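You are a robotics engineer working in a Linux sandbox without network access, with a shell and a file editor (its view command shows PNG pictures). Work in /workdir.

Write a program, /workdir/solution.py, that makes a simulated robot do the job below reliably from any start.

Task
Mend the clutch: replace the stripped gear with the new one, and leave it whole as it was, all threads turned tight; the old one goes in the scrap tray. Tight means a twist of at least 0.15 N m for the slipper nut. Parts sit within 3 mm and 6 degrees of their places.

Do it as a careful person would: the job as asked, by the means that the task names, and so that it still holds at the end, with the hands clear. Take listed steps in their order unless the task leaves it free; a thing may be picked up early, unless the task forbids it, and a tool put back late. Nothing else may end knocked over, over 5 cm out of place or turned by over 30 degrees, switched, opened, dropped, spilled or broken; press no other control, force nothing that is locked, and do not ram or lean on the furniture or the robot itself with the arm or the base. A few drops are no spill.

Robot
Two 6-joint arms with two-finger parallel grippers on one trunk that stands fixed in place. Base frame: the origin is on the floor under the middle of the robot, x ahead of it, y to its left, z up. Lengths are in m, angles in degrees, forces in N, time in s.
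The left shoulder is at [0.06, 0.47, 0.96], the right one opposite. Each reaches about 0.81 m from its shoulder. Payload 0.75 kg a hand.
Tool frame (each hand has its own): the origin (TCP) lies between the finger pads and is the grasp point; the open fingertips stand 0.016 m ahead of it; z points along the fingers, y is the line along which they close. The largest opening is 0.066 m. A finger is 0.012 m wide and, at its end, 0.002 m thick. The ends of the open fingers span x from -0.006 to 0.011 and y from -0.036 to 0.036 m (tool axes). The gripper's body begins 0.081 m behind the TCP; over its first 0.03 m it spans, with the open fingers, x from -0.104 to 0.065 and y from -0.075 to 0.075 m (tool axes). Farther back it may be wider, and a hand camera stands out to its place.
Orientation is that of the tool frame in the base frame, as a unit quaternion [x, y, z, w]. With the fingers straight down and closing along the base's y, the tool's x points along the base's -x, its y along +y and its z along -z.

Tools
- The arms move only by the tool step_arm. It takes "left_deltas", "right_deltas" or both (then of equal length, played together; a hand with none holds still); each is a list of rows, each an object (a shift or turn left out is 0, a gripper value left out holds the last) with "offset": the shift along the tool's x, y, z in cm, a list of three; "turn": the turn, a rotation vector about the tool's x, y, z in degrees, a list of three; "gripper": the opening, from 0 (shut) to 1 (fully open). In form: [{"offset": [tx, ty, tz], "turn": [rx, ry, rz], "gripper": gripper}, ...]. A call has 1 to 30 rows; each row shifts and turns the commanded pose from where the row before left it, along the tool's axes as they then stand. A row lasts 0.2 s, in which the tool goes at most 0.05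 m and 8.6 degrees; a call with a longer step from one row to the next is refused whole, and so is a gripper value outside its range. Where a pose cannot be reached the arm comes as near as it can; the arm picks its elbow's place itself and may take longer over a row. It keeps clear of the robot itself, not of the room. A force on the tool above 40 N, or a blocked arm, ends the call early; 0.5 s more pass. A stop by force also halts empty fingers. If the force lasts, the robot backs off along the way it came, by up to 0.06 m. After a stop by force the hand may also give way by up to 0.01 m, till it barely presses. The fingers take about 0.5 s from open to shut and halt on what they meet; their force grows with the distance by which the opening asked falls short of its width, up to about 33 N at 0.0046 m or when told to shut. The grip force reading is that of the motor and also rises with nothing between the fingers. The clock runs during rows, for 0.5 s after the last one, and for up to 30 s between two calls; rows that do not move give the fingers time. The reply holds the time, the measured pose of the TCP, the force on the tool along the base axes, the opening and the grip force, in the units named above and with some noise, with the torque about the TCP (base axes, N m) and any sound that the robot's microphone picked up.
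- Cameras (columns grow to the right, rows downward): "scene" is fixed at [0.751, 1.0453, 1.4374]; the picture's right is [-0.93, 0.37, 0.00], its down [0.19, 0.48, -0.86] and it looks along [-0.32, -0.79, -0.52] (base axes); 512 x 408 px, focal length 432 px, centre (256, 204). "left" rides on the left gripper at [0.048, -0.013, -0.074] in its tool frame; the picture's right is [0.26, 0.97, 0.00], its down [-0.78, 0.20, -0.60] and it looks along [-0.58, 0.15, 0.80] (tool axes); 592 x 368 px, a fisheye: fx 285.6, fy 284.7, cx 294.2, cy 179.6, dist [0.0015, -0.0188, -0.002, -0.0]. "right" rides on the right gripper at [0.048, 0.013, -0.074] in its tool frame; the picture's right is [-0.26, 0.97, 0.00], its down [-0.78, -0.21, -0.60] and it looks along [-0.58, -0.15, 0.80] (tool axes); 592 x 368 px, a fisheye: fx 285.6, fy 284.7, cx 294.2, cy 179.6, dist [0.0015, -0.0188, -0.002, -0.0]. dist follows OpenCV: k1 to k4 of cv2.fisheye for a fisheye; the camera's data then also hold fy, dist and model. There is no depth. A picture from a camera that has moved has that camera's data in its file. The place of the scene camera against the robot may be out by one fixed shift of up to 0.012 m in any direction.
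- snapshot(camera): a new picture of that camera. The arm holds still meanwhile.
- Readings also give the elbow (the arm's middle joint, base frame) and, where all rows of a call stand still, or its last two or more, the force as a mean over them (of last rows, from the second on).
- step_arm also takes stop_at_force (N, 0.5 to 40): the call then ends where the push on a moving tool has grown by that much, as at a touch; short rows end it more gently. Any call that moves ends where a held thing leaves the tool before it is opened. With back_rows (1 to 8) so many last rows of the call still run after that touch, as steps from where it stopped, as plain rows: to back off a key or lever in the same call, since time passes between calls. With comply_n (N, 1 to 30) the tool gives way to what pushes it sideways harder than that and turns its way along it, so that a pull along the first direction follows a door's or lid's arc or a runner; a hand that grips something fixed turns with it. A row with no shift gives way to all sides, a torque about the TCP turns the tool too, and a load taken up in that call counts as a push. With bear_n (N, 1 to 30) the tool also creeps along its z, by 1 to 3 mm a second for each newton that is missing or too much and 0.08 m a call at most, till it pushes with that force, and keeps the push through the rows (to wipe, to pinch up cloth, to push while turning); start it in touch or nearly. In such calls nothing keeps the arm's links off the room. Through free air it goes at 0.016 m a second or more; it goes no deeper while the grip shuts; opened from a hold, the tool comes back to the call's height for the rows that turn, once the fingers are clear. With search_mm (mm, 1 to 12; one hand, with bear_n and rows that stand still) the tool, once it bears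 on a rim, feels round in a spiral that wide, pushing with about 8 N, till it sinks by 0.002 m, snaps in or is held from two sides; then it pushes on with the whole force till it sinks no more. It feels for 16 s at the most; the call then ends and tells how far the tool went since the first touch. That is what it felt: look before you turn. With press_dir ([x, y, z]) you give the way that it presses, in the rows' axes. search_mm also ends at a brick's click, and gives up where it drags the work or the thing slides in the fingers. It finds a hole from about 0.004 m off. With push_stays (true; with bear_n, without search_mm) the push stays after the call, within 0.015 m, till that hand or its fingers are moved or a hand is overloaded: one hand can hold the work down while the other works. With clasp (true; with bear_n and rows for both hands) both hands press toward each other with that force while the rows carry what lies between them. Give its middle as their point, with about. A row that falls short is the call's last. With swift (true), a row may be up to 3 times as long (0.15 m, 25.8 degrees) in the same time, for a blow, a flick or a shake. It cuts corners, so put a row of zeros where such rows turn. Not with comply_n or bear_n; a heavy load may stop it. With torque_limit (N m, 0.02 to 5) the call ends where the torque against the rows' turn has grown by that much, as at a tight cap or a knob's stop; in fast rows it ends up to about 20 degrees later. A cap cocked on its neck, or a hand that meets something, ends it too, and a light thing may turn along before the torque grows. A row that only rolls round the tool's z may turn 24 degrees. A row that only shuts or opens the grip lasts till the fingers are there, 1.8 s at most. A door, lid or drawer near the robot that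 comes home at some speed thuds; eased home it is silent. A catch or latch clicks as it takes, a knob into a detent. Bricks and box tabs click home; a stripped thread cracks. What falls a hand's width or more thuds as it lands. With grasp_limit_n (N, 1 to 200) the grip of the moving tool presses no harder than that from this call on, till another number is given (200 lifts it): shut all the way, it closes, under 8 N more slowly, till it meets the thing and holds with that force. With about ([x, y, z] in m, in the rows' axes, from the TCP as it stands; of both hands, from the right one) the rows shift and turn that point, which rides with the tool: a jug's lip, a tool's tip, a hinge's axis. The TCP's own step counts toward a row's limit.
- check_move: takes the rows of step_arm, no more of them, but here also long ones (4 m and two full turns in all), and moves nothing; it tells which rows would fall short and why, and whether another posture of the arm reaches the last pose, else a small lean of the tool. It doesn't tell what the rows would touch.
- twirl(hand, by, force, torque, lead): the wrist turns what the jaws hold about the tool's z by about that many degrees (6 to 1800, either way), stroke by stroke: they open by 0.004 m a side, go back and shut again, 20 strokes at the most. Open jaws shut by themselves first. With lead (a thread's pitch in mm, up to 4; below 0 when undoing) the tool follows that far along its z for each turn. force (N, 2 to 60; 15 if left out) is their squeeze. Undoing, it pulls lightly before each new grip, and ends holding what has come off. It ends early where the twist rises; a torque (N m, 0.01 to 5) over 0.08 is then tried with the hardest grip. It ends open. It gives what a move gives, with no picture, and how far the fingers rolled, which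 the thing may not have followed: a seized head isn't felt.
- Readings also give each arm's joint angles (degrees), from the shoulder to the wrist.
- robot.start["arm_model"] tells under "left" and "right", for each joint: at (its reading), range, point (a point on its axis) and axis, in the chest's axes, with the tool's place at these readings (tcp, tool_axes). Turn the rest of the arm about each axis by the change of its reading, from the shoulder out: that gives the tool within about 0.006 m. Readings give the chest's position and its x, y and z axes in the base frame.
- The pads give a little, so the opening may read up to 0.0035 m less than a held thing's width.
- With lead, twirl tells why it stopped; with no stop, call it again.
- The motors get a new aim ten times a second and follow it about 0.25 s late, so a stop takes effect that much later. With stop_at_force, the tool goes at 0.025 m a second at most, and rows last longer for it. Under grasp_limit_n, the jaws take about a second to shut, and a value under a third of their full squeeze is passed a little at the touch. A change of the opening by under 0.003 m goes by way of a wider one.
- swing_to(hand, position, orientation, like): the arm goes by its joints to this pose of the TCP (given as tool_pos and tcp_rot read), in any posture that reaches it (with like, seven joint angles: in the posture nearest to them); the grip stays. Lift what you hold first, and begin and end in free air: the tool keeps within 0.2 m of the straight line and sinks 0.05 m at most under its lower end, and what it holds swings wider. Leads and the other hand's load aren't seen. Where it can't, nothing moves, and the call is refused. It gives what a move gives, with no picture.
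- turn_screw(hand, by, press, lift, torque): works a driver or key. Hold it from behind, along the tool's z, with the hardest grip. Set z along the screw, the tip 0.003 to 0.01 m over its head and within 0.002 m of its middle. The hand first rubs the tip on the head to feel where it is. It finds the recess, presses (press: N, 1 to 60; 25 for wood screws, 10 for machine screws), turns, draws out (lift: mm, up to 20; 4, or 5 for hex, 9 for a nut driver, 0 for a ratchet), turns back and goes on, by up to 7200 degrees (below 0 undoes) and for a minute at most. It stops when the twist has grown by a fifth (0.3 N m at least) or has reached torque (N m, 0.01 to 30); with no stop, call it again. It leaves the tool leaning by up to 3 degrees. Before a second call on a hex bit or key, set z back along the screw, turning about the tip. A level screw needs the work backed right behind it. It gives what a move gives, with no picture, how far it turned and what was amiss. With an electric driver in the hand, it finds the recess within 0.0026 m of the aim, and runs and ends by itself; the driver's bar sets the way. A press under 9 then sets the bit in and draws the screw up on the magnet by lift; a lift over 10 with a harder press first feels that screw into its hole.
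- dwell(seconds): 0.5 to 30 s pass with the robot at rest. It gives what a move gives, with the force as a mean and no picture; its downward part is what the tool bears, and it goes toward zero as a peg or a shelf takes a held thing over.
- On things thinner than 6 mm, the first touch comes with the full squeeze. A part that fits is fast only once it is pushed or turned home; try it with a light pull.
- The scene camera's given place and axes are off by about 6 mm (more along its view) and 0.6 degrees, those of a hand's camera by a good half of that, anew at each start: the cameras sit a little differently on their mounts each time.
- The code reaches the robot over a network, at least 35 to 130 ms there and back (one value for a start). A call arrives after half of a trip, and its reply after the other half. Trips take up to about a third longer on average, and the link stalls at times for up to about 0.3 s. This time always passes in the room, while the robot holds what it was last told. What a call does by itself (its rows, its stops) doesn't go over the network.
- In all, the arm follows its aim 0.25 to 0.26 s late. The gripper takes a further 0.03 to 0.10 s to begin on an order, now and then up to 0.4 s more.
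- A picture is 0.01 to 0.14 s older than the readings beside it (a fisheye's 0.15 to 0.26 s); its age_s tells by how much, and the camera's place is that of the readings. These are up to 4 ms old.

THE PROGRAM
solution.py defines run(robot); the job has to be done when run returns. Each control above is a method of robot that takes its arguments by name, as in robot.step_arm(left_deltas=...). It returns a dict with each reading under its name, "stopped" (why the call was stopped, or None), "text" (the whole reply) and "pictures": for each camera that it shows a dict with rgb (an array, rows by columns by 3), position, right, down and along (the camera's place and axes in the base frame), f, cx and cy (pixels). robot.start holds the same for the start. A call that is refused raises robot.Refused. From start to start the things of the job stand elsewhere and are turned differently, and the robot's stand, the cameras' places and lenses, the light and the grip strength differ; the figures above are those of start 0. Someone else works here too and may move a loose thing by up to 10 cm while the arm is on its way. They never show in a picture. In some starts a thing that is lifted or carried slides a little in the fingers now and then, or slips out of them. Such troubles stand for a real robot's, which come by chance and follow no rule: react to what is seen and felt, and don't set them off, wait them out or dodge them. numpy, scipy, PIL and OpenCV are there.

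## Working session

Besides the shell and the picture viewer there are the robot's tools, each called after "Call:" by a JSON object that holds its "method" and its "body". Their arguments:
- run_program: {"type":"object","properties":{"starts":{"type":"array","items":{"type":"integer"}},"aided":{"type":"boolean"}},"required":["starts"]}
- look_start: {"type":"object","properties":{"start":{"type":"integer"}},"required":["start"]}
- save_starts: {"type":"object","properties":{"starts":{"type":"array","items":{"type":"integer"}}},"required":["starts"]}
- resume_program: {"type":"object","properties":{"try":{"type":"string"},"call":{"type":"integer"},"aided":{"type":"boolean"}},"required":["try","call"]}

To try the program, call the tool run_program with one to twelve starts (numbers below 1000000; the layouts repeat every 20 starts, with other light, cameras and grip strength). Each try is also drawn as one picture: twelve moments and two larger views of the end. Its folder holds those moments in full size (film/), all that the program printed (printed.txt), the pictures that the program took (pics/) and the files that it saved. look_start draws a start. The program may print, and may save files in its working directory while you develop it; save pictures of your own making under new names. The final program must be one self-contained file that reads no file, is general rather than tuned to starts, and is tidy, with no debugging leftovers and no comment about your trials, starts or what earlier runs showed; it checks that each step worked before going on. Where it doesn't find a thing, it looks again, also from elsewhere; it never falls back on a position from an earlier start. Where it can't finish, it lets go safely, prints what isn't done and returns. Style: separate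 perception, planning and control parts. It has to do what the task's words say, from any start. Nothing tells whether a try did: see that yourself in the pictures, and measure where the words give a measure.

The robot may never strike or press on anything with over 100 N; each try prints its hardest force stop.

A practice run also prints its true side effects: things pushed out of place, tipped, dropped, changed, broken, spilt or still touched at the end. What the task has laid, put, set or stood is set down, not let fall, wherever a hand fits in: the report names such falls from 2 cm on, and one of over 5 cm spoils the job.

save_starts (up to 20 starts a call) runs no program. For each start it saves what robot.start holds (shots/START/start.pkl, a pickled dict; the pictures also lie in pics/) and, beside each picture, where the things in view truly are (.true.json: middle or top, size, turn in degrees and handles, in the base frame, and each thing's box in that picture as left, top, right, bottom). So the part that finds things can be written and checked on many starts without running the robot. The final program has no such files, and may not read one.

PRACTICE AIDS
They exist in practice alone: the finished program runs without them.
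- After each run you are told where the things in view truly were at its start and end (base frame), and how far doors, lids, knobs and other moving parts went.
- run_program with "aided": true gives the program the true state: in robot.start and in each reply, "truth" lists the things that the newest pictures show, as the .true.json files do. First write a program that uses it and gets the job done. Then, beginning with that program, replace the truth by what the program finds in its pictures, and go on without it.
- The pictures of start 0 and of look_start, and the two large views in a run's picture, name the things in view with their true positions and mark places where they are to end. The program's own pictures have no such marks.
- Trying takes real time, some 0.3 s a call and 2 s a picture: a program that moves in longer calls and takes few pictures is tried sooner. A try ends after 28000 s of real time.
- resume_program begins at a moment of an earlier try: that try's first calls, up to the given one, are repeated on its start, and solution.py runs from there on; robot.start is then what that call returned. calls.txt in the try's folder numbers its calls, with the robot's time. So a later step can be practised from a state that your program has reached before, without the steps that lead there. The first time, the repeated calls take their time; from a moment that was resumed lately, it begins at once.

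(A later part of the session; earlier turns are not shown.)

```bash
cd /workdir; cat > /tmp/l.py <<'E'
import json,pickle
for s in range(20):
    th={}
    for c in ['scene','left','right']:
        for t in json.load(open(f'shots/{s}/pics/000_{c}.true.json'))['things']: th[t['name']]=t
    d=pickle.load(open(f'shots/{s}/start.pkl','rb'))
    print('==',s,d['left_tool_pos'],d['right_tool_pos'],d['chest position'],d['pictures']['scene']['position'])
    for n,t in th.items():
        if 'size' in t: print('   ',n,t.get('centre',t.get('top')),t['size'],t['yaw'],t.get('foot_top_z'))
E
python3 /tmp/l.py; python3 -c "
import cv2,numpy as np
for c in ['scene','left','right']:
    ims=[cv2.imread(f'shots/{s}/pics/000_{c}.png') for s in range(20)]
    for k in range(2):
        a=ims[k*10:k*10+10]+[ims[0]*0]*2
        cv2.imwrite(f'/tmp/m_{c}{k}.png',np.vstack([np.hstack(a[i*3:i*3+3]) for i in range(4)]))
"; python3 -c "import cv2,scipy,numpy;print(cv2.__version__,scipy.__version__,numpy.__version__)"; python3 -c "import torch"; python3 -c "import matplotlib"; which gcc g++
```

```text
== 0 [0.3643, 0.2985, 1.0908] [0.3004, -0.4695, 1.1558] [-0.0001, 0.0001, 0.9599] [0.751  1.0453 1.4374]
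    new gear [0.405, -0.009, 0.854] [0.053, 0.053, 0.008] 28.0 [0.85, 0.858]
    pressure plate [0.318, 0.16, 0.925] [0.035, 0.035, 0.012] -90.0 [0.919, 0.931]
    slipper spring [0.318, 0.16, 0.938] [0.014, 0.014, 0.014] -90.0 [0.931, 0.945]
    slipper nut [0.318, 0.16, 0.958] [0.025, 0.025, 0.01] -90.0 [0.953, 0.963]
    stripped gear [0.318, 0.16, 0.915] [0.053, 0.053, 0.008] -90.0 [0.911, 0.919]
    scrap tray [0.288, -0.122, 0.854] [0.092, 0.092] -76.0 None
    radio transmitter [0.56, 0.332, 0.966] [0.134, 0.076, 0.232] -90.0 [0.85, 1.082]
    gearbox [0.328, 0.16, 0.906] [0.124, 0.104, 0.113] -90.0 [0.85, 0.963]
    yellow-ringed spare front wheel [0.51, 0.2, 0.867] [0.069, 0.069, 0.035] -90.0 [0.85, 0.885]
    clutch leaflet [0.335, 0.569, 0.983] [0.42, 0.193, 0.265] -92.0 [0.85, 1.115]
== 1 [0.3077, 0.2841, 1.1703] [0.3004, -0.4698, 1.1557] [-0.0001, -0.0001, 0.9601] [-0.5245 -0.7258  1.7702]
    new gear [0.387, 0.051, 0.854] [0.053, 0.053, 0.008] 90.0 [0.85, 0.858]
    pressure plate [0.418, 0.16, 0.925] [0.035, 0.035, 0.012] -90.0 [0.919, 0.931]
    slipper nut [0.418, 0.16, 0.958] [0.025, 0.025, 0.01] -90.0 [0.953, 0.963]
    stripped gear [0.418, 0.16, 0.915] [0.053, 0.053, 0.008] -90.0 [0.911, 0.919]
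    scrap tray [0.463, -0.088, 0.854] [0.092, 0.092] -56.0 None
    gearbox [0.428, 0.16, 0.906] [0.124, 0.104, 0.113] -90.0 [0.85, 0.963]
    radio transmitter [0.66, 0.332, 0.966] [0.134, 0.076, 0.232] -90.0 [0.85, 1.082]
    yellow-ringed spare front wheel [0.61, 0.2, 0.867] [0.069, 0.069, 0.035] -90.0 [0.85, 0.885]
== 2 [0.3686, 0.367, 1.1146] [0.2847, -0.0433, 1.0887] [-0.0001, 0.0002, 0.9599] [-0.1862 -0.197   1.7656]
    new gear [0.292, 0.009, 0.854] [0.053, 0.053, 0.008] 17.0 [0.85, 0.858]
    pressure plate [0.318, 0.16, 0.925] [0.035, 0.035, 0.012] -90.0 [0.919, 0.931]
    slipper spring [0.318, 0.16, 0.938] [0.014, 0.014, 0.014] -90.0 [0.931, 0.945]
    spring retainer [0.318, 0.16, 0.949] [0.017, 0.017, 0.008] -90.0 [0.945, 0.953]
    slipper nut [0.318, 0.16, 0.958] [0.025, 0.025, 0.01] -90.0 [0.953, 0.963]
    stripped gear [0.318, 0.16, 0.915] [0.053, 0.053, 0.008] -90.0 [0.911, 0.919]
    scrap tray [0.293, -0.114, 0.86] [0.1, 0.1, 0.02] -68.0 [0.85, 0.87]
    radio transmitter [0.56, 0.332, 0.966] [0.134, 0.076, 0.232] -90.0 [0.85, 1.082]
    gearbox [0.328, 0.16, 0.906] [0.124, 0.104, 0.113] -90.0 [0.85, 0.963]
    yellow-ringed spare front wheel [0.51, 0.2, 0.867] [0.069, 0.069, 0.035] -90.0 [0.85, 0.885]
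== 3 [0.2959, 0.1953, 1.1227] [0.2777, -0.0783, 1.0893] [0.0001, -0.0, 0.9599] [-0.1261  0.0065  1.4797]
    new gear [0.452, -0.084, 0.854] [0.053, 0.053, 0.008] -144.0 [0.85, 0.858]
    pressure plate [0.368, 0.11, 0.925] [0.035, 0.035, 0.012] -90.0 [0.919, 0.931]
    slipper spring [0.368, 0.11, 0.938] [0.014, 0.014, 0.014] -90.0 [0.931, 0.945]
    spring retainer [0.368, 0.11, 0.949] [0.017, 0.017, 0.008] -90.0 [0.945, 0.953]
    slipper nut [0.368, 0.11, 0.958] [0.025, 0.025, 0.01] -90.0 [0.953, 0.963]
    stripped gear [0.368, 0.11, 0.915] [0.053, 0.053, 0.008] -90.0 [0.911, 0.919]
    scrap tray [0.324, -0.151, 0.86] [0.1, 0.1, 0.02] -92.0 [0.85, 0.87]
    gearbox [0.378, 0.11, 0.906] [0.124, 0.104, 0.113] -90.0 [0.85, 0.963]
    radio transmitter [0.61, 0.282, 0.966] [0.134, 0.076, 0.232] -90.0 [0.85, 1.082]
    yellow-ringed spare front wheel [0.56, 0.15, 0.867] [0.069, 0.069, 0.035] -90.0 [0.85, 0.885]
    clutch leaflet [0.387, 0.512, 0.983] [0.42, 0.193, 0.265] -92.0 [0.85, 1.115]
== 4 [0.2844, 0.3077, 1.1683] [0.3004, -0.4702, 1.1559] [0.0001, -0.0, 0.96] [-0.0378  1.1309  1.3283]
    new gear [0.474, 0.022, 0.854] [0.053, 0.053, 0.008] 133.0 [0.85, 0.858]
    pressure plate [0.368, 0.21, 0.925] [0.035, 0.035, 0.012] -90.0 [0.919, 0.931]
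    slipper spring [0.368, 0.21, 0.938] [0.014, 0.014, 0.014] -90.0 [0.931, 0.945]
    slipper nut [0.368, 0.21, 0.958] [0.025, 0.025, 0.01] -90.0 [0.953, 0.963]
    stripped gear [0.368, 0.21, 0.915] [0.053, 0.053, 0.008] -90.0 [0.911, 0.919]
    scrap tray [0.338, -0.051, 0.854] [0.092, 0.092] 113.0 None
    gearbox [0.378, 0.21, 0.906] [0.124, 0.104, 0.113] -90.0 [0.85, 0.963]
    radio transmitter [0.61, 0.382, 0.966] [0.134, 0.076, 0.232] -90.0 [0.85, 1.082]
    yellow-ringed spare front wheel [0.56, 0.25, 0.867] [0.069, 0.069, 0.035] -90.0 [0.85, 0.885]
    clutch leaflet [0.397, 0.636, 0.983] [0.42, 0.193, 0.265] -86.0 [0.85, 1.115]
== 5 [0.3291, 0.2589, 1.0911] [0.2847, -0.0453, 1.0893] [-0.0, 0.0, 0.96] [-0.1941  0.6393  1.8119]
    new gear [0.391, 0.044, 0.854] [0.053, 0.053, 0.008] 175.0 [0.85, 0.858]
    pressure plate [0.318, 0.16, 0.925] [0.035, 0.035, 0.012] -90.0 [0.919, 0.931]
    slipper spring [0.318, 0.16, 0.938] [0.014, 0.014, 0.014] -90.0 [0.931, 0.945]
    spring retainer [0.318, 0.16, 0.949] [0.017, 0.017, 0.008] -90.0 [0.945, 0.953]
    slipper nut [0.318, 0.16, 0.958] [0.025, 0.025, 0.01] -90.0 [0.953, 0.963]
    stripped gear [0.318, 0.16, 0.915] [0.053, 0.053, 0.008] -90.0 [0.911, 0.919]
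    scrap tray [0.286, -0.135, 0.86] [0.1, 0.1, 0.02] -112.0 [0.85, 0.87]
    gearbox [0.328, 0.16, 0.906] [0.124, 0.104, 0.113] -90.0 [0.85, 0.963]
    radio transmitter [0.56, 0.332, 0.966] [0.134, 0.076, 0.232] -90.0 [0.85, 1.082]
    yellow-ringed spare front wheel [0.51, 0.2, 0.867] [0.069, 0.069, 0.035] -90.0 [0.85, 0.885]
== 6 [0.3163, 0.2742, 1.0912] [0.2866, -0.0317, 1.0889] [-0.0001, -0.0001, 0.9601] [-0.1177 -0.0025  1.4896]
    new gear [0.334, 0.019, 0.854] [0.053, 0.053, 0.008] 29.0 [0.85, 0.858]
    pressure plate [0.318, 0.16, 0.925] [0.035, 0.035, 0.012] -90.0 [0.919, 0.931]
    slipper spring [0.318, 0.16, 0.938] [0.014, 0.014, 0.014] -90.0 [0.931, 0.945]
    spring retainer [0.318, 0.16, 0.949] [0.017, 0.017, 0.008] -90.0 [0.945, 0.953]
    slipper nut [0.318, 0.16, 0.958] [0.025, 0.025, 0.01] -90.0 [0.953, 0.963]
    stripped gear [0.318, 0.16, 0.915] [0.053, 0.053, 0.008] -90.0 [0.911, 0.919]
    scrap tray [0.409, -0.101, 0.86] [0.1, 0.1, 0.02] -75.0 [0.85, 0.87]
    gearbox [0.328, 0.16, 0.906] [0.124, 0.104, 0.113] -90.0 [0.85, 0.963]
    radio transmitter [0.56, 0.332, 0.966] [0.134, 0.076, 0.232] -90.0 [0.85, 1.082]
    yellow-ringed spare front wheel [0.51, 0.2, 0.867] [0.069, 0.069, 0.035] -90.0 [0.85, 0.885]
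== 7 [0.3159, 0.2748, 1.0914] [0.3002, -0.4697, 1.156] [-0.0, -0.0, 0.9601] [-0.3783  1.0839  1.8784]
    new gear [0.54, 0.129, 0.854] [0.053, 0.053, 0.008] -168.0 [0.85, 0.858]
    pressure plate [0.418, 0.21, 0.925] [0.035, 0.035, 0.012] -90.0 [0.919, 0.931]
    slipper spring [0.418, 0.21, 0.938] [0.014, 0.014, 0.014] -90.0 [0.931, 0.945]
    slipper nut [0.418, 0.21, 0.958] [0.025, 0.025, 0.01] -90.0 [0.953, 0.963]
    stripped gear [0.418, 0.21, 0.915] [0.053, 0.053, 0.008] -90.0 [0.911, 0.919]
    scrap tray [0.495, -0.007, 0.86] [0.1, 0.1, 0.02] 38.0 [0.85, 0.87]
    gearbox [0.428, 0.21, 0.906] [0.124, 0.104, 0.113] -90.0 [0.85, 0.963]
    yellow-ringed spare front wheel [0.61, 0.25, 0.867] [0.069, 0.069, 0.035] -90.0 [0.85, 0.885]
    radio transmitter [0.66, 0.382, 0.966] [0.134, 0.076, 0.232] -90.0 [0.85, 1.082]
== 8 [0.3278, 0.2603, 1.0916] [0.2839, -0.0475, 1.089] [-0.0003, 0.0001, 0.96] [0.8031 0.9833 1.3907]
    new gear [0.438, 0.015, 0.854] [0.053, 0.053, 0.008] -136.0 [0.85, 0.858]
    pressure plate [0.318, 0.11, 0.925] [0.035, 0.035, 0.012] -90.0 [0.919, 0.931]
    slipper spring [0.318, 0.11, 0.938] [0.014, 0.014, 0.014] -90.0 [0.931, 0.945]
    spring retainer [0.318, 0.11, 0.949] [0.017, 0.017, 0.008] -90.0 [0.945, 0.953]
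    slipper nut [0.318, 0.11, 0.958] [0.025, 0.025, 0.01] -90.0 [0.953, 0.963]
    stripped gear [0.318, 0.11, 0.915] [0.053, 0.053, 0.008] -90.0 [0.911, 0.919]
    scrap tray [0.415, -0.173, 0.86] [0.1, 0.1, 0.02] -93.0 [0.85, 0.87]
    radio transmitter [0.56, 0.282, 0.966] [0.134, 0.076, 0.232] -90.0 [0.85, 1.082]
    gearbox [0.328, 0.11, 0.906] [0.124, 0.104, 0.113] -90.0 [0.85, 0.963]
    clutch leaflet [0.336, 0.506, 0.983] [0.42, 0.193, 0.265] -95.0 [0.85, 1.115]
    yellow-ringed spare front wheel [0.51, 0.15, 0.867] [0.069, 0.069, 0.035] -90.0 [0.85, 0.885]
== 9 [0.3153, 0.1622, 1.0903] [0.2769, -0.0817, 1.0894] [-0.0003, -0.0, 0.9599] [-0.3068 -0.4665  1.3949]
    new gear [0.447, -0.033, 0.854] [0.053, 0.053, 0.008] -15.0 [0.85, 0.858]
    pressure plate [0.318, 0.06, 0.925] [0.035, 0.035, 0.012] -90.0 [0.919, 0.931]
    slipper spring [0.318, 0.06, 0.938] [0.014, 0.014, 0.014] -90.0 [0.931, 0.945]
    spring retainer [0.318, 0.06, 0.949] [0.017, 0.017, 0.008] -90.0 [0.945, 0.953]
    slipper nut [0.318, 0.06, 0.958] [0.025, 0.025, 0.01] -90.0 [0.953, 0.963]
    stripped gear [0.318, 0.06, 0.915] [0.053, 0.053, 0.008] -90.0 [0.911, 0.919]
    scrap tray [0.296, -0.202, 0.86] [0.1, 0.1, 0.02] -33.0 [0.85, 0.87]
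    gearbox [0.328, 0.06, 0.906] [0.124, 0.104, 0.113] -90.0 [0.85, 0.963]
    radio transmitter [0.56, 0.232, 0.966] [0.134, 0.076, 0.232] -90.0 [0.85, 1.082]
    yellow-ringed spare front wheel [0.51, 0.1, 0.867] [0.069, 0.069, 0.035] -90.0 [0.85, 0.885]
== 10 [0.2939, 0.1986, 1.1236] [0.273, -0.0948, 1.0903] [-0.0001, -0.0001, 0.9599] [-0.0054  0.8489  1.6061]
    new gear [0.494, -0.09, 0.854] [0.053, 0.053, 0.008] 29.0 [0.85, 0.858]
    pressure plate [0.368, 0.11, 0.925] [0.035, 0.035, 0.012] -90.0 [0.919, 0.931]
    slipper nut [0.368, 0.11, 0.958] [0.025, 0.025, 0.01] -90.0 [0.953, 0.963]
    stripped gear [0.368, 0.11, 0.915] [0.053, 0.053, 0.008] -90.0 [0.911, 0.919]
    scrap tray [0.376, -0.13, 0.86] [0.1, 0.1, 0.02] 100.0 [0.85, 0.87]
    gearbox [0.378, 0.11, 0.906] [0.124, 0.104, 0.113] -90.0 [0.85, 0.963]
    radio transmitter [0.61, 0.282, 0.966] [0.134, 0.076, 0.232] -90.0 [0.85, 1.082]
    clutch leaflet [0.409, 0.495, 0.983] [0.42, 0.193, 0.265] -93.0 [0.85, 1.115]
    yellow-ringed spare front wheel [0.56, 0.15, 0.867] [0.069, 0.069, 0.035] -90.0 [0.85, 0.885]
== 11 [0.3042, 0.1824, 1.0904] [0.2847, -0.0433, 1.0888] [-0.0001, -0.0, 0.9599] [-0.2612 -0.55    1.2359]
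    new gear [0.337, -0.047, 0.854] [0.053, 0.053, 0.008] 13.0 [0.85, 0.858]
    pressure plate [0.368, 0.11, 0.925] [0.035, 0.035, 0.012] -90.0 [0.919, 0.931]
    slipper spring [0.368, 0.11, 0.938] [0.014, 0.014, 0.014] -90.0 [0.931, 0.945]
    spring retainer [0.368, 0.11, 0.949] [0.017, 0.017, 0.008] -90.0 [0.945, 0.953]
    slipper nut [0.368, 0.11, 0.958] [0.025, 0.025, 0.01] -90.0 [0.953, 0.963]
    stripped gear [0.368, 0.11, 0.915] [0.053, 0.053, 0.008] -90.0 [0.911, 0.919]
    scrap tray [0.378, -0.176, 0.86] [0.1, 0.1, 0.02] 102.0 [0.85, 0.87]
    gearbox [0.378, 0.11, 0.906] [0.124, 0.104, 0.113] -90.0 [0.85, 0.963]
    yellow-ringed spare front wheel [0.56, 0.15, 0.867] [0.069, 0.069, 0.035] -90.0 [0.85, 0.885]
    radio transmitter [0.61, 0.282, 0.966] [0.134, 0.076, 0.232] -90.0 [0.85, 1.082]
== 12 [0.3375, 0.2973, 1.0916] [0.3, -0.4706, 1.1558] [0.0001, 0.0001, 0.96] [0.7724 1.1515 1.2915]
    new gear [0.473, 0.047, 0.854] [0.053, 0.053, 0.008] 86.0 [0.85, 0.858]
    pressure plate [0.368, 0.16, 0.925] [0.035, 0.035, 0.012] -90.0 [0.919, 0.931]
    slipper spring [0.368, 0.16, 0.938] [0.014, 0.014, 0.014] -90.0 [0.931, 0.945]
    slipper nut [0.368, 0.16, 0.958] [0.025, 0.025, 0.01] -90.0 [0.953, 0.963]
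    stripped gear [0.368, 0.16, 0.915] [0.053, 0.053, 0.008] -90.0 [0.911, 0.919]
    scrap tray [0.351, -0.029, 0.86] [0.1, 0.1, 0.02] -62.0 [0.85, 0.87]
    gearbox [0.378, 0.16, 0.906] [0.124, 0.104, 0.113] -90.0 [0.85, 0.963]
    radio transmitter [0.61, 0.332, 0.966] [0.134, 0.076, 0.232] -90.0 [0.85, 1.082]
    yellow-ringed spare front wheel [0.56, 0.2, 0.867] [0.069, 0.069, 0.035] -90.0 [0.85, 0.885]
    clutch leaflet [0.375, 0.593, 0.983] [0.42, 0.193, 0.265] -91.0 [0.85, 1.115]
== 13 [0.3445, 0.2377, 1.0911] [0.3004, -0.4697, 1.1557] [0.0, -0.0001, 0.9599] [-0.3086 -0.4402  1.6648]
    new gear [0.482, -0.05, 0.854] [0.053, 0.053, 0.008] 136.0 [0.85, 0.858]
    pressure plate [0.368, 0.16, 0.925] [0.035, 0.035, 0.012] -90.0 [0.919, 0.931]
    slipper spring [0.368, 0.16, 0.938] [0.014, 0.014, 0.014] -90.0 [0.931, 0.945]
    slipper nut [0.368, 0.16, 0.958] [0.025, 0.025, 0.01] -90.0 [0.953, 0.963]
    stripped gear [0.368, 0.16, 0.915] [0.053, 0.053, 0.008] -90.0 [0.911, 0.919]
    scrap tray [0.367, -0.048, 0.86] [0.1, 0.1, 0.02] -96.0 [0.85, 0.87]
    gearbox [0.378, 0.16, 0.906] [0.124, 0.104, 0.113] -90.0 [0.85, 0.963]
    radio transmitter [0.61, 0.332, 0.966] [0.134, 0.076, 0.232] -90.0 [0.85, 1.082]
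    yellow-ringed spare front wheel [0.56, 0.2, 0.867] [0.069, 0.069, 0.035] -90.0 [0.85, 0.885]
    clutch leaflet [0.414, 0.595, 0.983] [0.42, 0.193, 0.265] -90.0 [0.85, 1.115]
== 14 [0.274, 0.3766, 1.1772] [0.3006, -0.4698, 1.1563] [0.0, -0.0, 0.96] [-0.1385  0.0484  1.4827]
    new gear [0.493, 0.197, 0.854] [0.053, 0.053, 0.008] -61.0 [0.85, 0.858]
    pressure plate [0.368, 0.26, 0.925] [0.035, 0.035, 0.012] -90.0 [0.919, 0.931]
    slipper nut [0.368, 0.26, 0.958] [0.025, 0.025, 0.01] -90.0 [0.953, 0.963]
    stripped gear [0.368, 0.26, 0.915] [0.053, 0.053, 0.008] -90.0 [0.911, 0.919]
    scrap tray [0.379, 0.116, 0.86] [0.1, 0.1, 0.02] -104.0 [0.85, 0.87]
    gearbox [0.378, 0.26, 0.906] [0.124, 0.104, 0.113] -90.0 [0.85, 0.963]
    radio transmitter [0.61, 0.432, 0.966] [0.134, 0.076, 0.232] -90.0 [0.85, 1.082]
    yellow-ringed spare front wheel [0.56, 0.3, 0.867] [0.069, 0.069, 0.035] -90.0 [0.85, 0.885]
== 15 [0.3301, 0.2575, 1.0917] [0.2843, -0.0496, 1.0892] [0.0001, 0.0001, 0.9599] [-0.1345 -0.0174  1.4731]
    new gear [0.386, 0.0, 0.854] [0.053, 0.053, 0.008] -3.0 [0.85, 0.858]
    pressure plate [0.318, 0.11, 0.925] [0.035, 0.035, 0.012] -90.0 [0.919, 0.931]
    slipper spring [0.318, 0.11, 0.938] [0.014, 0.014, 0.014] -90.0 [0.931, 0.945]
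    spring retainer [0.318, 0.11, 0.949] [0.017, 0.017, 0.008] -90.0 [0.945, 0.953]
    slipper nut [0.318, 0.11, 0.958] [0.025, 0.025, 0.01] -90.0 [0.953, 0.963]
    stripped gear [0.318, 0.11, 0.915] [0.053, 0.053, 0.008] -90.0 [0.911, 0.919]
    scrap tray [0.398, -0.113, 0.86] [0.1, 0.1, 0.02] -103.0 [0.85, 0.87]
    radio transmitter [0.56, 0.282, 0.966] [0.134, 0.076, 0.232] -90.0 [0.85, 1.082]
    gearbox [0.328, 0.11, 0.906] [0.124, 0.104, 0.113] -90.0 [0.85, 0.963]
    yellow-ringed spare front wheel [0.51, 0.15, 0.867] [0.069, 0.069, 0.035] -90.0 [0.85, 0.885]
== 16 [0.3361, 0.2495, 1.0915] [0.3002, -0.4699, 1.1559] [-0.0001, 0.0002, 0.9599] [-0.1327  0.0094  1.4734]
    new gear [0.393, -0.034, 0.854] [0.053, 0.053, 0.008] 128.0 [0.85, 0.858]
    pressure plate [0.318, 0.16, 0.925] [0.035, 0.035, 0.012] -90.0 [0.919, 0.931]
    slipper nut [0.318, 0.16, 0.958] [0.025, 0.025, 0.01] -90.0 [0.953, 0.963]
    stripped gear [0.318, 0.16, 0.915] [0.053, 0.053, 0.008] -90.0 [0.911, 0.919]
    scrap tray [0.282, -0.06, 0.86] [0.1, 0.1, 0.02] -82.0 [0.85, 0.87]
    gearbox [0.328, 0.16, 0.906] [0.124, 0.104, 0.113] -90.0 [0.85, 0.963]
    radio transmitter [0.56, 0.332, 0.966] [0.134, 0.076, 0.232] -90.0 [0.85, 1.082]
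    yellow-ringed spare front wheel [0.51, 0.2, 0.867] [0.069, 0.069, 0.035] -90.0 [0.85, 0.885]
    tyre truer [0.6, 0.03, 0.91] [0.19, 0.15, 0.12] -90.0 [0.85, 0.97]
== 17 [0.3432, 0.2399, 1.0914] [0.272, -0.0971, 1.1158] [-0.0001, 0.0001, 0.96] [-0.2859 -0.4202  1.5201]
    new gear [0.348, -0.034, 0.854] [0.053, 0.053, 0.008] -29.0 [0.85, 0.858]
    pressure plate [0.368, 0.11, 0.925] [0.035, 0.035, 0.012] -90.0 [0.919, 0.931]
    slipper spring [0.368, 0.11, 0.938] [0.014, 0.014, 0.014] -90.0 [0.931, 0.945]
    spring retainer [0.368, 0.11, 0.949] [0.017, 0.017, 0.008] -90.0 [0.945, 0.953]
    slipper nut [0.368, 0.11, 0.958] [0.025, 0.025, 0.01] -90.0 [0.953, 0.963]
    stripped gear [0.368, 0.11, 0.915] [0.053, 0.053, 0.008] -90.0 [0.911, 0.919]
    scrap tray [0.367, -0.199, 0.86] [0.1, 0.1, 0.02] -81.0 [0.85, 0.87]
    gearbox [0.378, 0.11, 0.906] [0.124, 0.104, 0.113] -90.0 [0.85, 0.963]
    radio transmitter [0.61, 0.282, 0.966] [0.134, 0.076, 0.232] -90.0 [0.85, 1.082]
    yellow-ringed spare front wheel [0.56, 0.15, 0.867] [0.069, 0.069, 0.035] -90.0 [0.85, 0.885]
    clutch leaflet [0.369, 0.573, 0.983] [0.42, 0.193, 0.265] -88.0 [0.85, 1.115]
== 18 [0.2719, 0.0999, 1.0902] [0.2766, -0.0844, 1.0897] [-0.0, -0.0001, 0.9599] [-0.2582 -0.3777  1.5697]
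    new gear [0.308, -0.118, 0.854] [0.053, 0.053, 0.008] -113.0 [0.85, 0.858]
    pressure plate [0.368, 0.06, 0.925] [0.035, 0.035, 0.012] -90.0 [0.919, 0.931]
    slipper spring [0.368, 0.06, 0.938] [0.014, 0.014, 0.014] -90.0 [0.931, 0.945]
    slipper nut [0.368, 0.06, 0.958] [0.025, 0.025, 0.01] -90.0 [0.953, 0.963]
    stripped gear [0.368, 0.06, 0.915] [0.053, 0.053, 0.008] -90.0 [0.911, 0.919]
    scrap tray [0.424, -0.172, 0.86] [0.1, 0.1, 0.02] -74.0 [0.85, 0.87]
    gearbox [0.378, 0.06, 0.906] [0.124, 0.104, 0.113] -90.0 [0.85, 0.963]
    yellow-ringed spare front wheel [0.56, 0.1, 0.867] [0.069, 0.069, 0.035] -90.0 [0.85, 0.885]
    radio transmitter [0.61, 0.232, 0.966] [0.134, 0.076, 0.232] -90.0 [0.85, 1.082]
== 19 [0.3068, 0.2853, 1.1398] [0.282, -0.0627, 1.0902] [0.0, -0.0, 0.96] [0.9013 1.1331 1.3401]
    new gear [0.468, 0.036, 0.854] [0.053, 0.053, 0.008] -22.0 [0.85, 0.858]
    pressure plate [0.418, 0.16, 0.925] [0.035, 0.035, 0.012] -90.0 [0.919, 0.931]
    slipper nut [0.418, 0.16, 0.958] [0.025, 0.025, 0.01] -90.0 [0.953, 0.963]
    stripped gear [0.418, 0.16, 0.915] [0.053, 0.053, 0.008] -90.0 [0.911, 0.919]
    scrap tray [0.471, -0.105, 0.86] [0.1, 0.1, 0.02] -160.0 [0.85, 0.87]
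    gearbox [0.428, 0.16, 0.906] [0.124, 0.104, 0.113] -90.0 [0.85, 0.963]
    radio transmitter [0.66, 0.332, 0.966] [0.134, 0.076, 0.232] -90.0 [0.85, 1.082]
    yellow-ringed spare front wheel [0.61, 0.2, 0.867] [0.069, 0.069, 0.035] -90.0 [0.85, 0.885]
    sanding block [0.64, -0.165, 0.865] [0.11, 0.062, 0.03] 0.0 [0.85, 0.88]
4.12.0 1.16.1 2.3.5Traceback (most recent call last):
  File "<string>", line 1, in <module>
    import torch
ModuleNotFoundError: No module named 'torch'
Traceback (most recent call last):
  File "<string>", line 1, in <module>
    import matplotlib
ModuleNotFoundError: No module named 'matplotlib'
which: no gcc in (/usr/local/sbin:/usr/local/bin:/usr/sbin:/usr/bin:/sbin:/bin)
which: no g++ in (/usr/local/sbin:/usr/local/bin:/usr/sbin:/usr/bin:/sbin:/bin)
```

View /tmp/m_scene0.png

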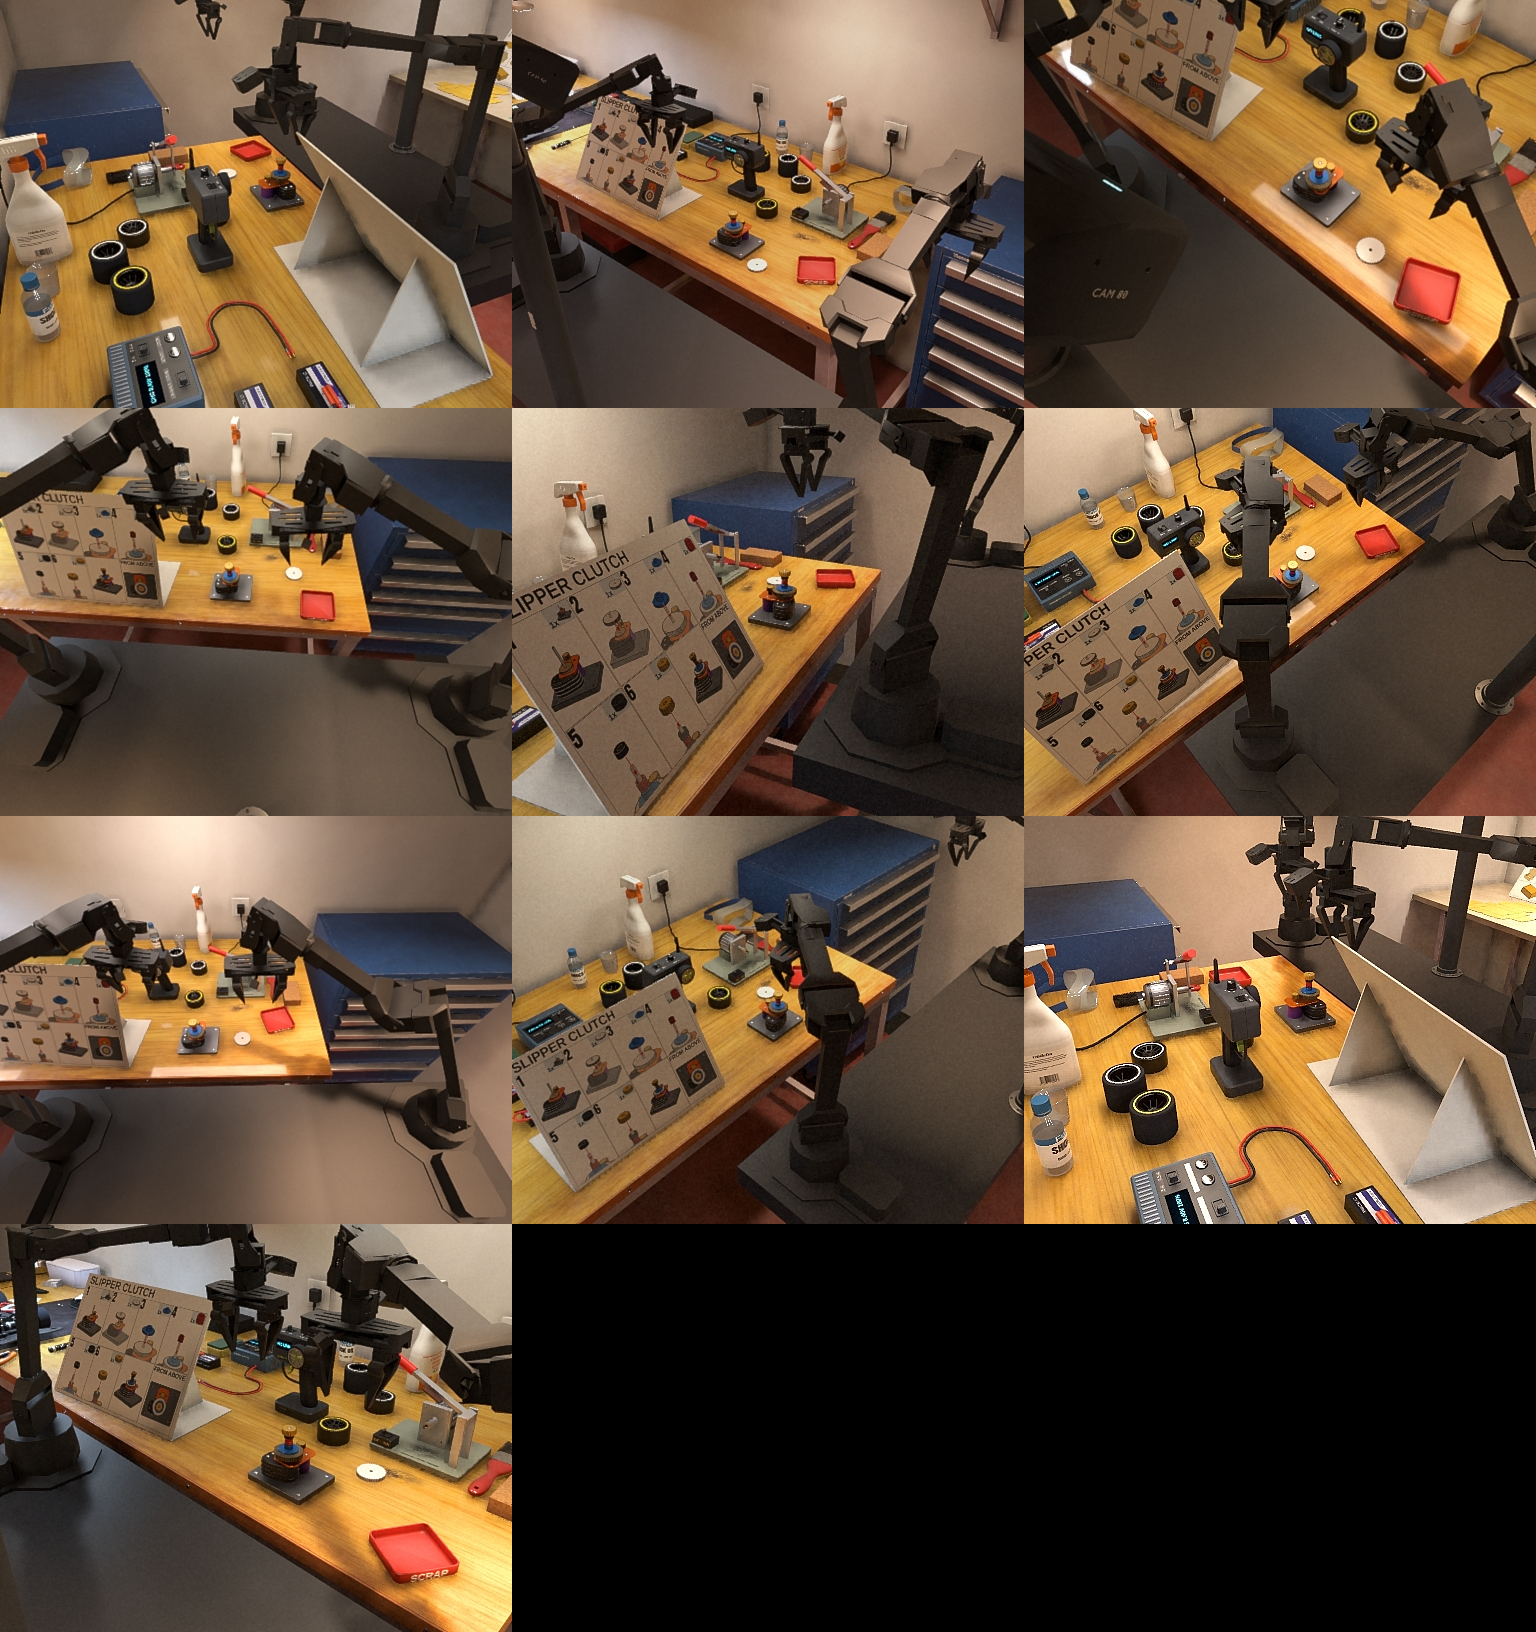

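View /tmp/m_left0.png

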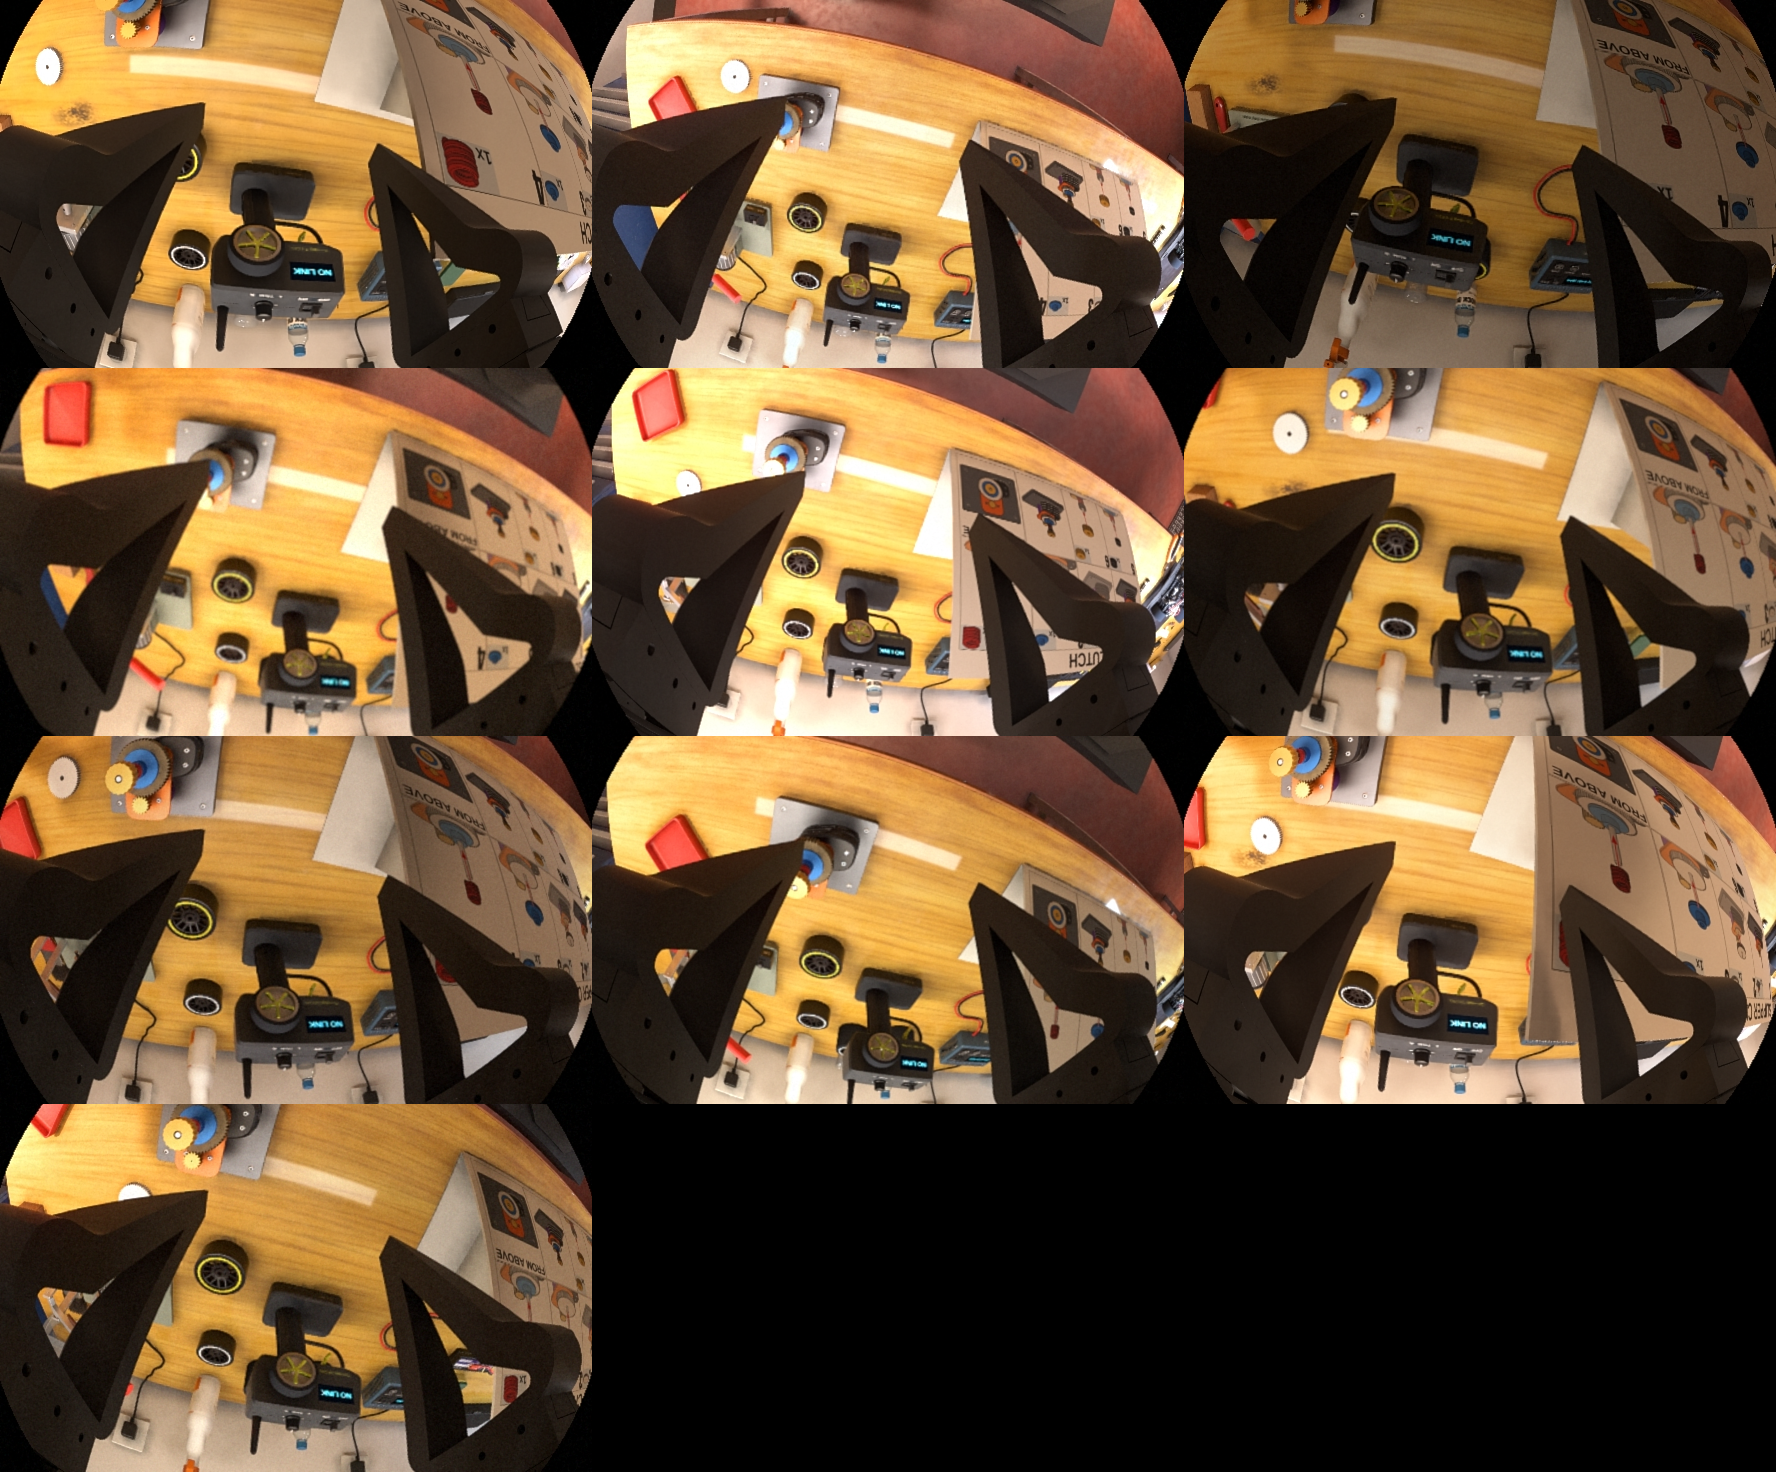

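```bash
mkdir -p /workdir/dev; cd /workdir; cat > dev/base0.py <<'E'
import numpy as np, pickle, os, time, sys
from scipy.spatial.transform import Rotation as Rot
LOG=[]
def down(yaw=0,pitch=0,roll=0):
    return Rot.from_euler('z',yaw,degrees=True).as_matrix()@Rot.from_euler('y',-pitch,degrees=True).as_matrix()@Rot.from_euler('x',roll,degrees=True).as_matrix()@np.diag([-1.,1,-1])
class Arm:
    def __init__(s,robot,side):
        s.r=robot;s.side=side;s.last=robot.start
        s.p,s.R=s.meas()
    def meas(s):
        return np.array(s.last[s.side+'_tool_pos']),Rot.from_quat(s.last[s.side+'_tcp_rot']).as_matrix()
    def rows(s,p,R,step=0.03,ang=7):
        p=np.array(p,float)
        rv=Rot.from_matrix(s.R.T@R).as_rotvec()
        n=int(max(1,np.ceil(np.linalg.norm(p-s.p)/step),np.ceil(np.degrees(np.linalg.norm(rv))/ang)))
        out=[];Rc=s.R
        for i in range(n):
            out.append({'offset':(Rc.T@(p-s.p)/n*100).tolist(),'turn':np.degrees(rv/n).tolist()})
            Rc=Rc@Rot.from_rotvec(rv/n).as_matrix()
        return out
    def move(s,p,R=None,step=0.03,ang=7,grip=None,still=0,tag='',**kw):
        R=s.R if R is None else R
        rows=s.rows(p,R,step,ang)+[{'offset':[0,0,0]} for _ in range(still)]
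        if grip is not None: rows[0]['gripper']=grip
        for i in range(0,len(rows),30):
            s.last=s.r.step_arm(**{s.side+'_deltas':rows[i:i+30]},**kw)
            if s.last['stopped']:break
        s.p,s.R=np.array(p,float),R
        s.show(tag)
        return s.last
    def show(s,tag=''):
        p,R=s.meas();l=s.last;k=s.side
        print(tag,k[0],'t',l['time_s'],'cmd',np.round(s.p,4),'err',np.round((p-s.p)*1000,1),'rot',np.round(np.degrees(Rot.from_matrix(R@s.R.T).as_rotvec()),2),'F',l[k+'_ft_force'],'T',l[k+'_wrist_torque'],'o',l[k+'_opening'],l[k+'_grip_force'],l['stopped'],list(l.get('pictures',{})))
    def snap(s,tag='',cam=None):
        r=s.r.snapshot(camera=cam or s.side)
        LOG.append((tag,cam or s.side,dict(r),dict(s.last)))
        return r
def save():
    pickle.dump(LOG,open('log.pkl','wb'))
E
cat dev/base0.py > solution.py; cat >> solution.py <<'E'
def run(robot):
    print([a for a in dir(robot) if not a.startswith('_')])
    T={t['name']:t for t in robot.start['truth']}
    c=np.array(T['slipper nut']['centre'])
    L=Arm(robot,'left')
    r=L.move(c+[0,0,0.13],down(0))
    print(r['text'],r.keys())
    r=L.snap('a');print(r['text'],r.keys())
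    for i in range(3): L.move(L.p,tag='zero')
    L.move(c+[0,0,0.07],down(0));L.snap('b')
    L.move(c+[0,0,0.04],down(0));L.snap('c')
    L.move(c+[0,0,0.04],down(-45));L.snap('d')
    L.move(c+[0,0,0.04],down(-90));L.snap('e')
    L.move(c+[0,0,0.04],down(-45));L.snap('f')
    p0=L.p.copy()
    for ax in range(3):
        for d in [1]*10+[-1]*14+[1]*4:
            p=L.p.copy();p[ax]+=d*0.001
            L.move(p,tag='s%d'%ax)
    print(robot.check_move(left_deltas=[{'offset':[0,-30,0]}]))
    save()
E
```

```text
(no output)
```

Call:
{"method": "run_program", "body": {"starts": [0], "aided": true}}

```text
start 0: the program ran to its end; ended at 79 s after 100 calls; force stops 0; side effects: none; picture: runs/002_start0/film.png
truly, at the start (base frame, m): new gear middle [0.405, -0.009, 0.854], turned 28.0 degrees; pressure plate middle [0.318, 0.16, 0.925], turned -90.0 degrees; slipper spring middle [0.318, 0.16, 0.938], turned -90.0 degrees; slipper nut middle [0.318, 0.16, 0.958], turned -90.0 degrees; stripped gear middle [0.318, 0.16, 0.915], turned -90.0 degrees; scrap tray top [0.288, -0.122, 0.854], turned -76.0 degrees; steering wheel middle [0.516, 0.306, 1.002], turned to 0.0 degrees (shut 0.0, open 35.0); steering trim knob middle [0.557, 0.318, 1.043], turned to -0.0 degrees (shut -90.0, open 90.0); transmitter power switch middle [0.557, 0.367, 1.042], slid to 0.0 (shut 0.0, open 0.008); radio transmitter middle [0.56, 0.332, 0.966], turned -90.0 degrees; throttle trigger middle [0.56, 0.359, 0.951], turned to -0.0 degrees (shut 0.0, open 24.0); gearbox middle [0.328, 0.16, 0.906], turned -90.0 degrees; yellow-ringed spare front wheel middle [0.51, 0.2, 0.867], turned -90.0 degrees; clutch leaflet middle [0.335, 0.569, 0.983],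 turned -92.0 degrees; truing lever middle [0.576, 0.053, 1.005], turned to -0.0 degrees (shut 0.0, open 28.0); truer arbor middle [0.583, 0.03, 0.92], turned to -0.0 degrees (shut 0.0, open 360.0)
truly, at the end (base frame, m): new gear middle [0.405, -0.009, 0.854], turned 28.0 degrees; pressure plate middle [0.318, 0.16, 0.925], turned -90.0 degrees; slipper nut middle [0.318, 0.16, 0.958], turned -90.0 degrees; stripped gear middle [0.318, 0.16, 0.915], turned -90.0 degrees; scrap tray top [0.288, -0.122, 0.854], turned -76.0 degrees; gearbox middle [0.328, 0.16, 0.906], turned -90.0 degrees; yellow-ringed spare front wheel middle [0.51, 0.2, 0.867], turned -90.0 degrees; steering wheel middle [0.516, 0.306, 1.002], turned to 0.0 degrees (shut 0.0, open 35.0); truer switch middle [0.544, 0.104, 0.89], slid to 0.0 (shut 0.0, open 0.012); truing lever middle [0.576, 0.053, 1.005], turned to -0.0 degrees (shut 0.0, open 28.0); steering trim knob middle [0.557, 0.318, 1.043], turned to -0.0 degrees (shut -90.0, open 90.0); radio transmitter middle [0.56, 0.332, 0.966], turned -90.0 degrees; truer arbor middle [0.583, 0.03, 0.92], turned to -0.0 degrees (shut 0.0, open 360.0); throttle trigger middle [0.56, 0.359, 0.951], turned to -0.0 degrees (shut 0.0, open 24.0); transmitter power switch middle [0.557, 0.367, 1.042], slid to 0.0 (shut 0.0, open 0.008); scrap tray middle [0.288, -0.122, 0.86], turned -76.0 degrees
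truly, parts that move: steering wheel turns from 0 (shut) to 35 (open) degrees: 0 at the start, 0 to 0 on the way, 0 at the end; steering trim knob turns from -90 (shut) to 90 (open) degrees: -0 at the start, -0 to -0 on the way, -0 at the end; transmitter power switch slides from 0 (shut) to 8 (open) mm: 0 at the start, 0 to 0 on the way, 0 at the end; throttle trigger turns from 0 (shut) to 24 (open) degrees: -0 at the start, -0 to -0 on the way, -0 at the end; truing lever turns from 0 (shut) to 28 (open) degrees: -0 at the start, -0 to -0 on the way, -0 at the end; truer arbor turns from 0 (shut) to 360 (open) degrees: -0 at the start, -0 to -0 on the way, -0 at the end; truer switch slides from 0 (shut) to 12 (open) mm: 0 at the start, 0 to 0 on the way, 0 at the end
ressure plate', 'centre': [0.318, 0.16, 0.925], 'size': [0.035, 0.035, 0.012], 'yaw': -90.0, 'tilt': 0, 'foot_top_z': [0.919, 0.931]}, {'name': 'slipper nut', 'centre': [0.318, 0.16, 0.958], 'size': [0.025, 0.025, 0.01], 'yaw': -90.0, 'tilt': 0, 'foot_top_z': [0.953, 0.963]}, {'name': 'stripped gear', 'centre': [0.318, 0.16, 0.915], 'size': [0.053, 0.053, 0.008], 'yaw': -90.0, 'tilt': 0, 'foot_top_z': [0.911, 0.919]}, {'name': 'scrap tray', 'top': [0.288, -0.122, 0.854], 'size': [0.092, 0.092], 'yaw': -76.0}, {'name': 'gearbox', 'centre': [0.328, 0.16, 0.906], 'size': [0.124, 0.104, 0.113], 'yaw': -90.0, 'tilt': 0, 'foot_top_z': [0.85, 0.963]}, {'name': 'yellow-ringed spare front wheel', 'centre': [0.51, 0.2, 0.867], 'size': [0.069, 0.069, 0.035], 'yaw': -90.0, 'tilt': 0, 'foot_top_z': [0.85, 0.885]}, {'name': 'steering wheel', 'centre': [0.516, 0.306, 1.002], 'handles': [[0.515, 0.306, 1.002]], 'moves': 'turns', 'axis': [1.0, 0.0, 0.0], 'pivot': [0.53, 0.306, 1.002], 'now': 0.0, 'shut_open': [0.0, 35.0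]}, {'name': 'truer switch', 'centre': [0.544, 0.104, 0.89], 'handles': [[0.544, 0.104, 0.891]], 'moves': 'slides', 'axis': [0.0, -1.0, 0.0], 'now': 0.0, 'shut_open': [0.0, 0.012]}, {'name': 'truing lever', 'centre': [0.576, 0.053, 1.005], 'handles': [[0.576, 0.103, 1.03]], 'moves': 'turns', 'axis': [-1.0, 0.0, 0.0], 'pivot': [0.576, -0.04, 0.963], 'now': -0.0, 'shut_open': [0.0, 28.0]}, {'name': 'steering trim knob', 'centre': [0.557, 0.318, 1.043], 'handles': [[0.557, 0.318, 1.045]], 'moves': 'turns', 'axis': [0.0, 0.0, -1.0], 'pivot': [0.557, 0.318, 1.036], 'now': -0.0, 'shut_open': [-90.0, 90.0]}, {'name': 'radio transmitter', 'centre': [0.56, 0.332, 0.966], 'size': [0.134, 0.076, 0.232], 'yaw': -90.0, 'tilt': 0, 'foot_top_z': [0.85, 1.082]}, {'name': 'truer arbor', 'centre': [0.583, 0.03, 0.92], 'moves': 'turns', 'axis': [-1.0, 0.0, 0.0], 'pivot': [0.569, 0.03, 0.92], 'now': -0.0, 'shut_open': [0.0, 360.0]}, {'name': 'throttle trigger', 'centre': [0.56, 0.359, 0.951], 'handles': [[0.56, 0.362, 0.945]], 'moves': 'turns', 'axis': [-1.0, 0.0, 0.0], 'pivot': [0.56, 0.356, 0.972], 'now': -0.0, 'shut_open': [0.0, 24.0]}, {'name': 'transmitter power switch', 'centre': [0.557, 0.367, 1.042], 'handles': [[0.557, 0.367, 1.043]], 'moves': 'slides', 'axis': [0.0, -1.0, 0.0], 'now': 0.0, 'shut_open': [0.0, 0.008]}, {'name': 'scrap tray', 'centre': [0.288, -0.122, 0.86], 'size': [0.1, 0.1, 0.02], 'yaw': -76.0, 'tilt': 0, 'foot_top_z': [0.85, 0.87]}], 'pictures': {}}
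```

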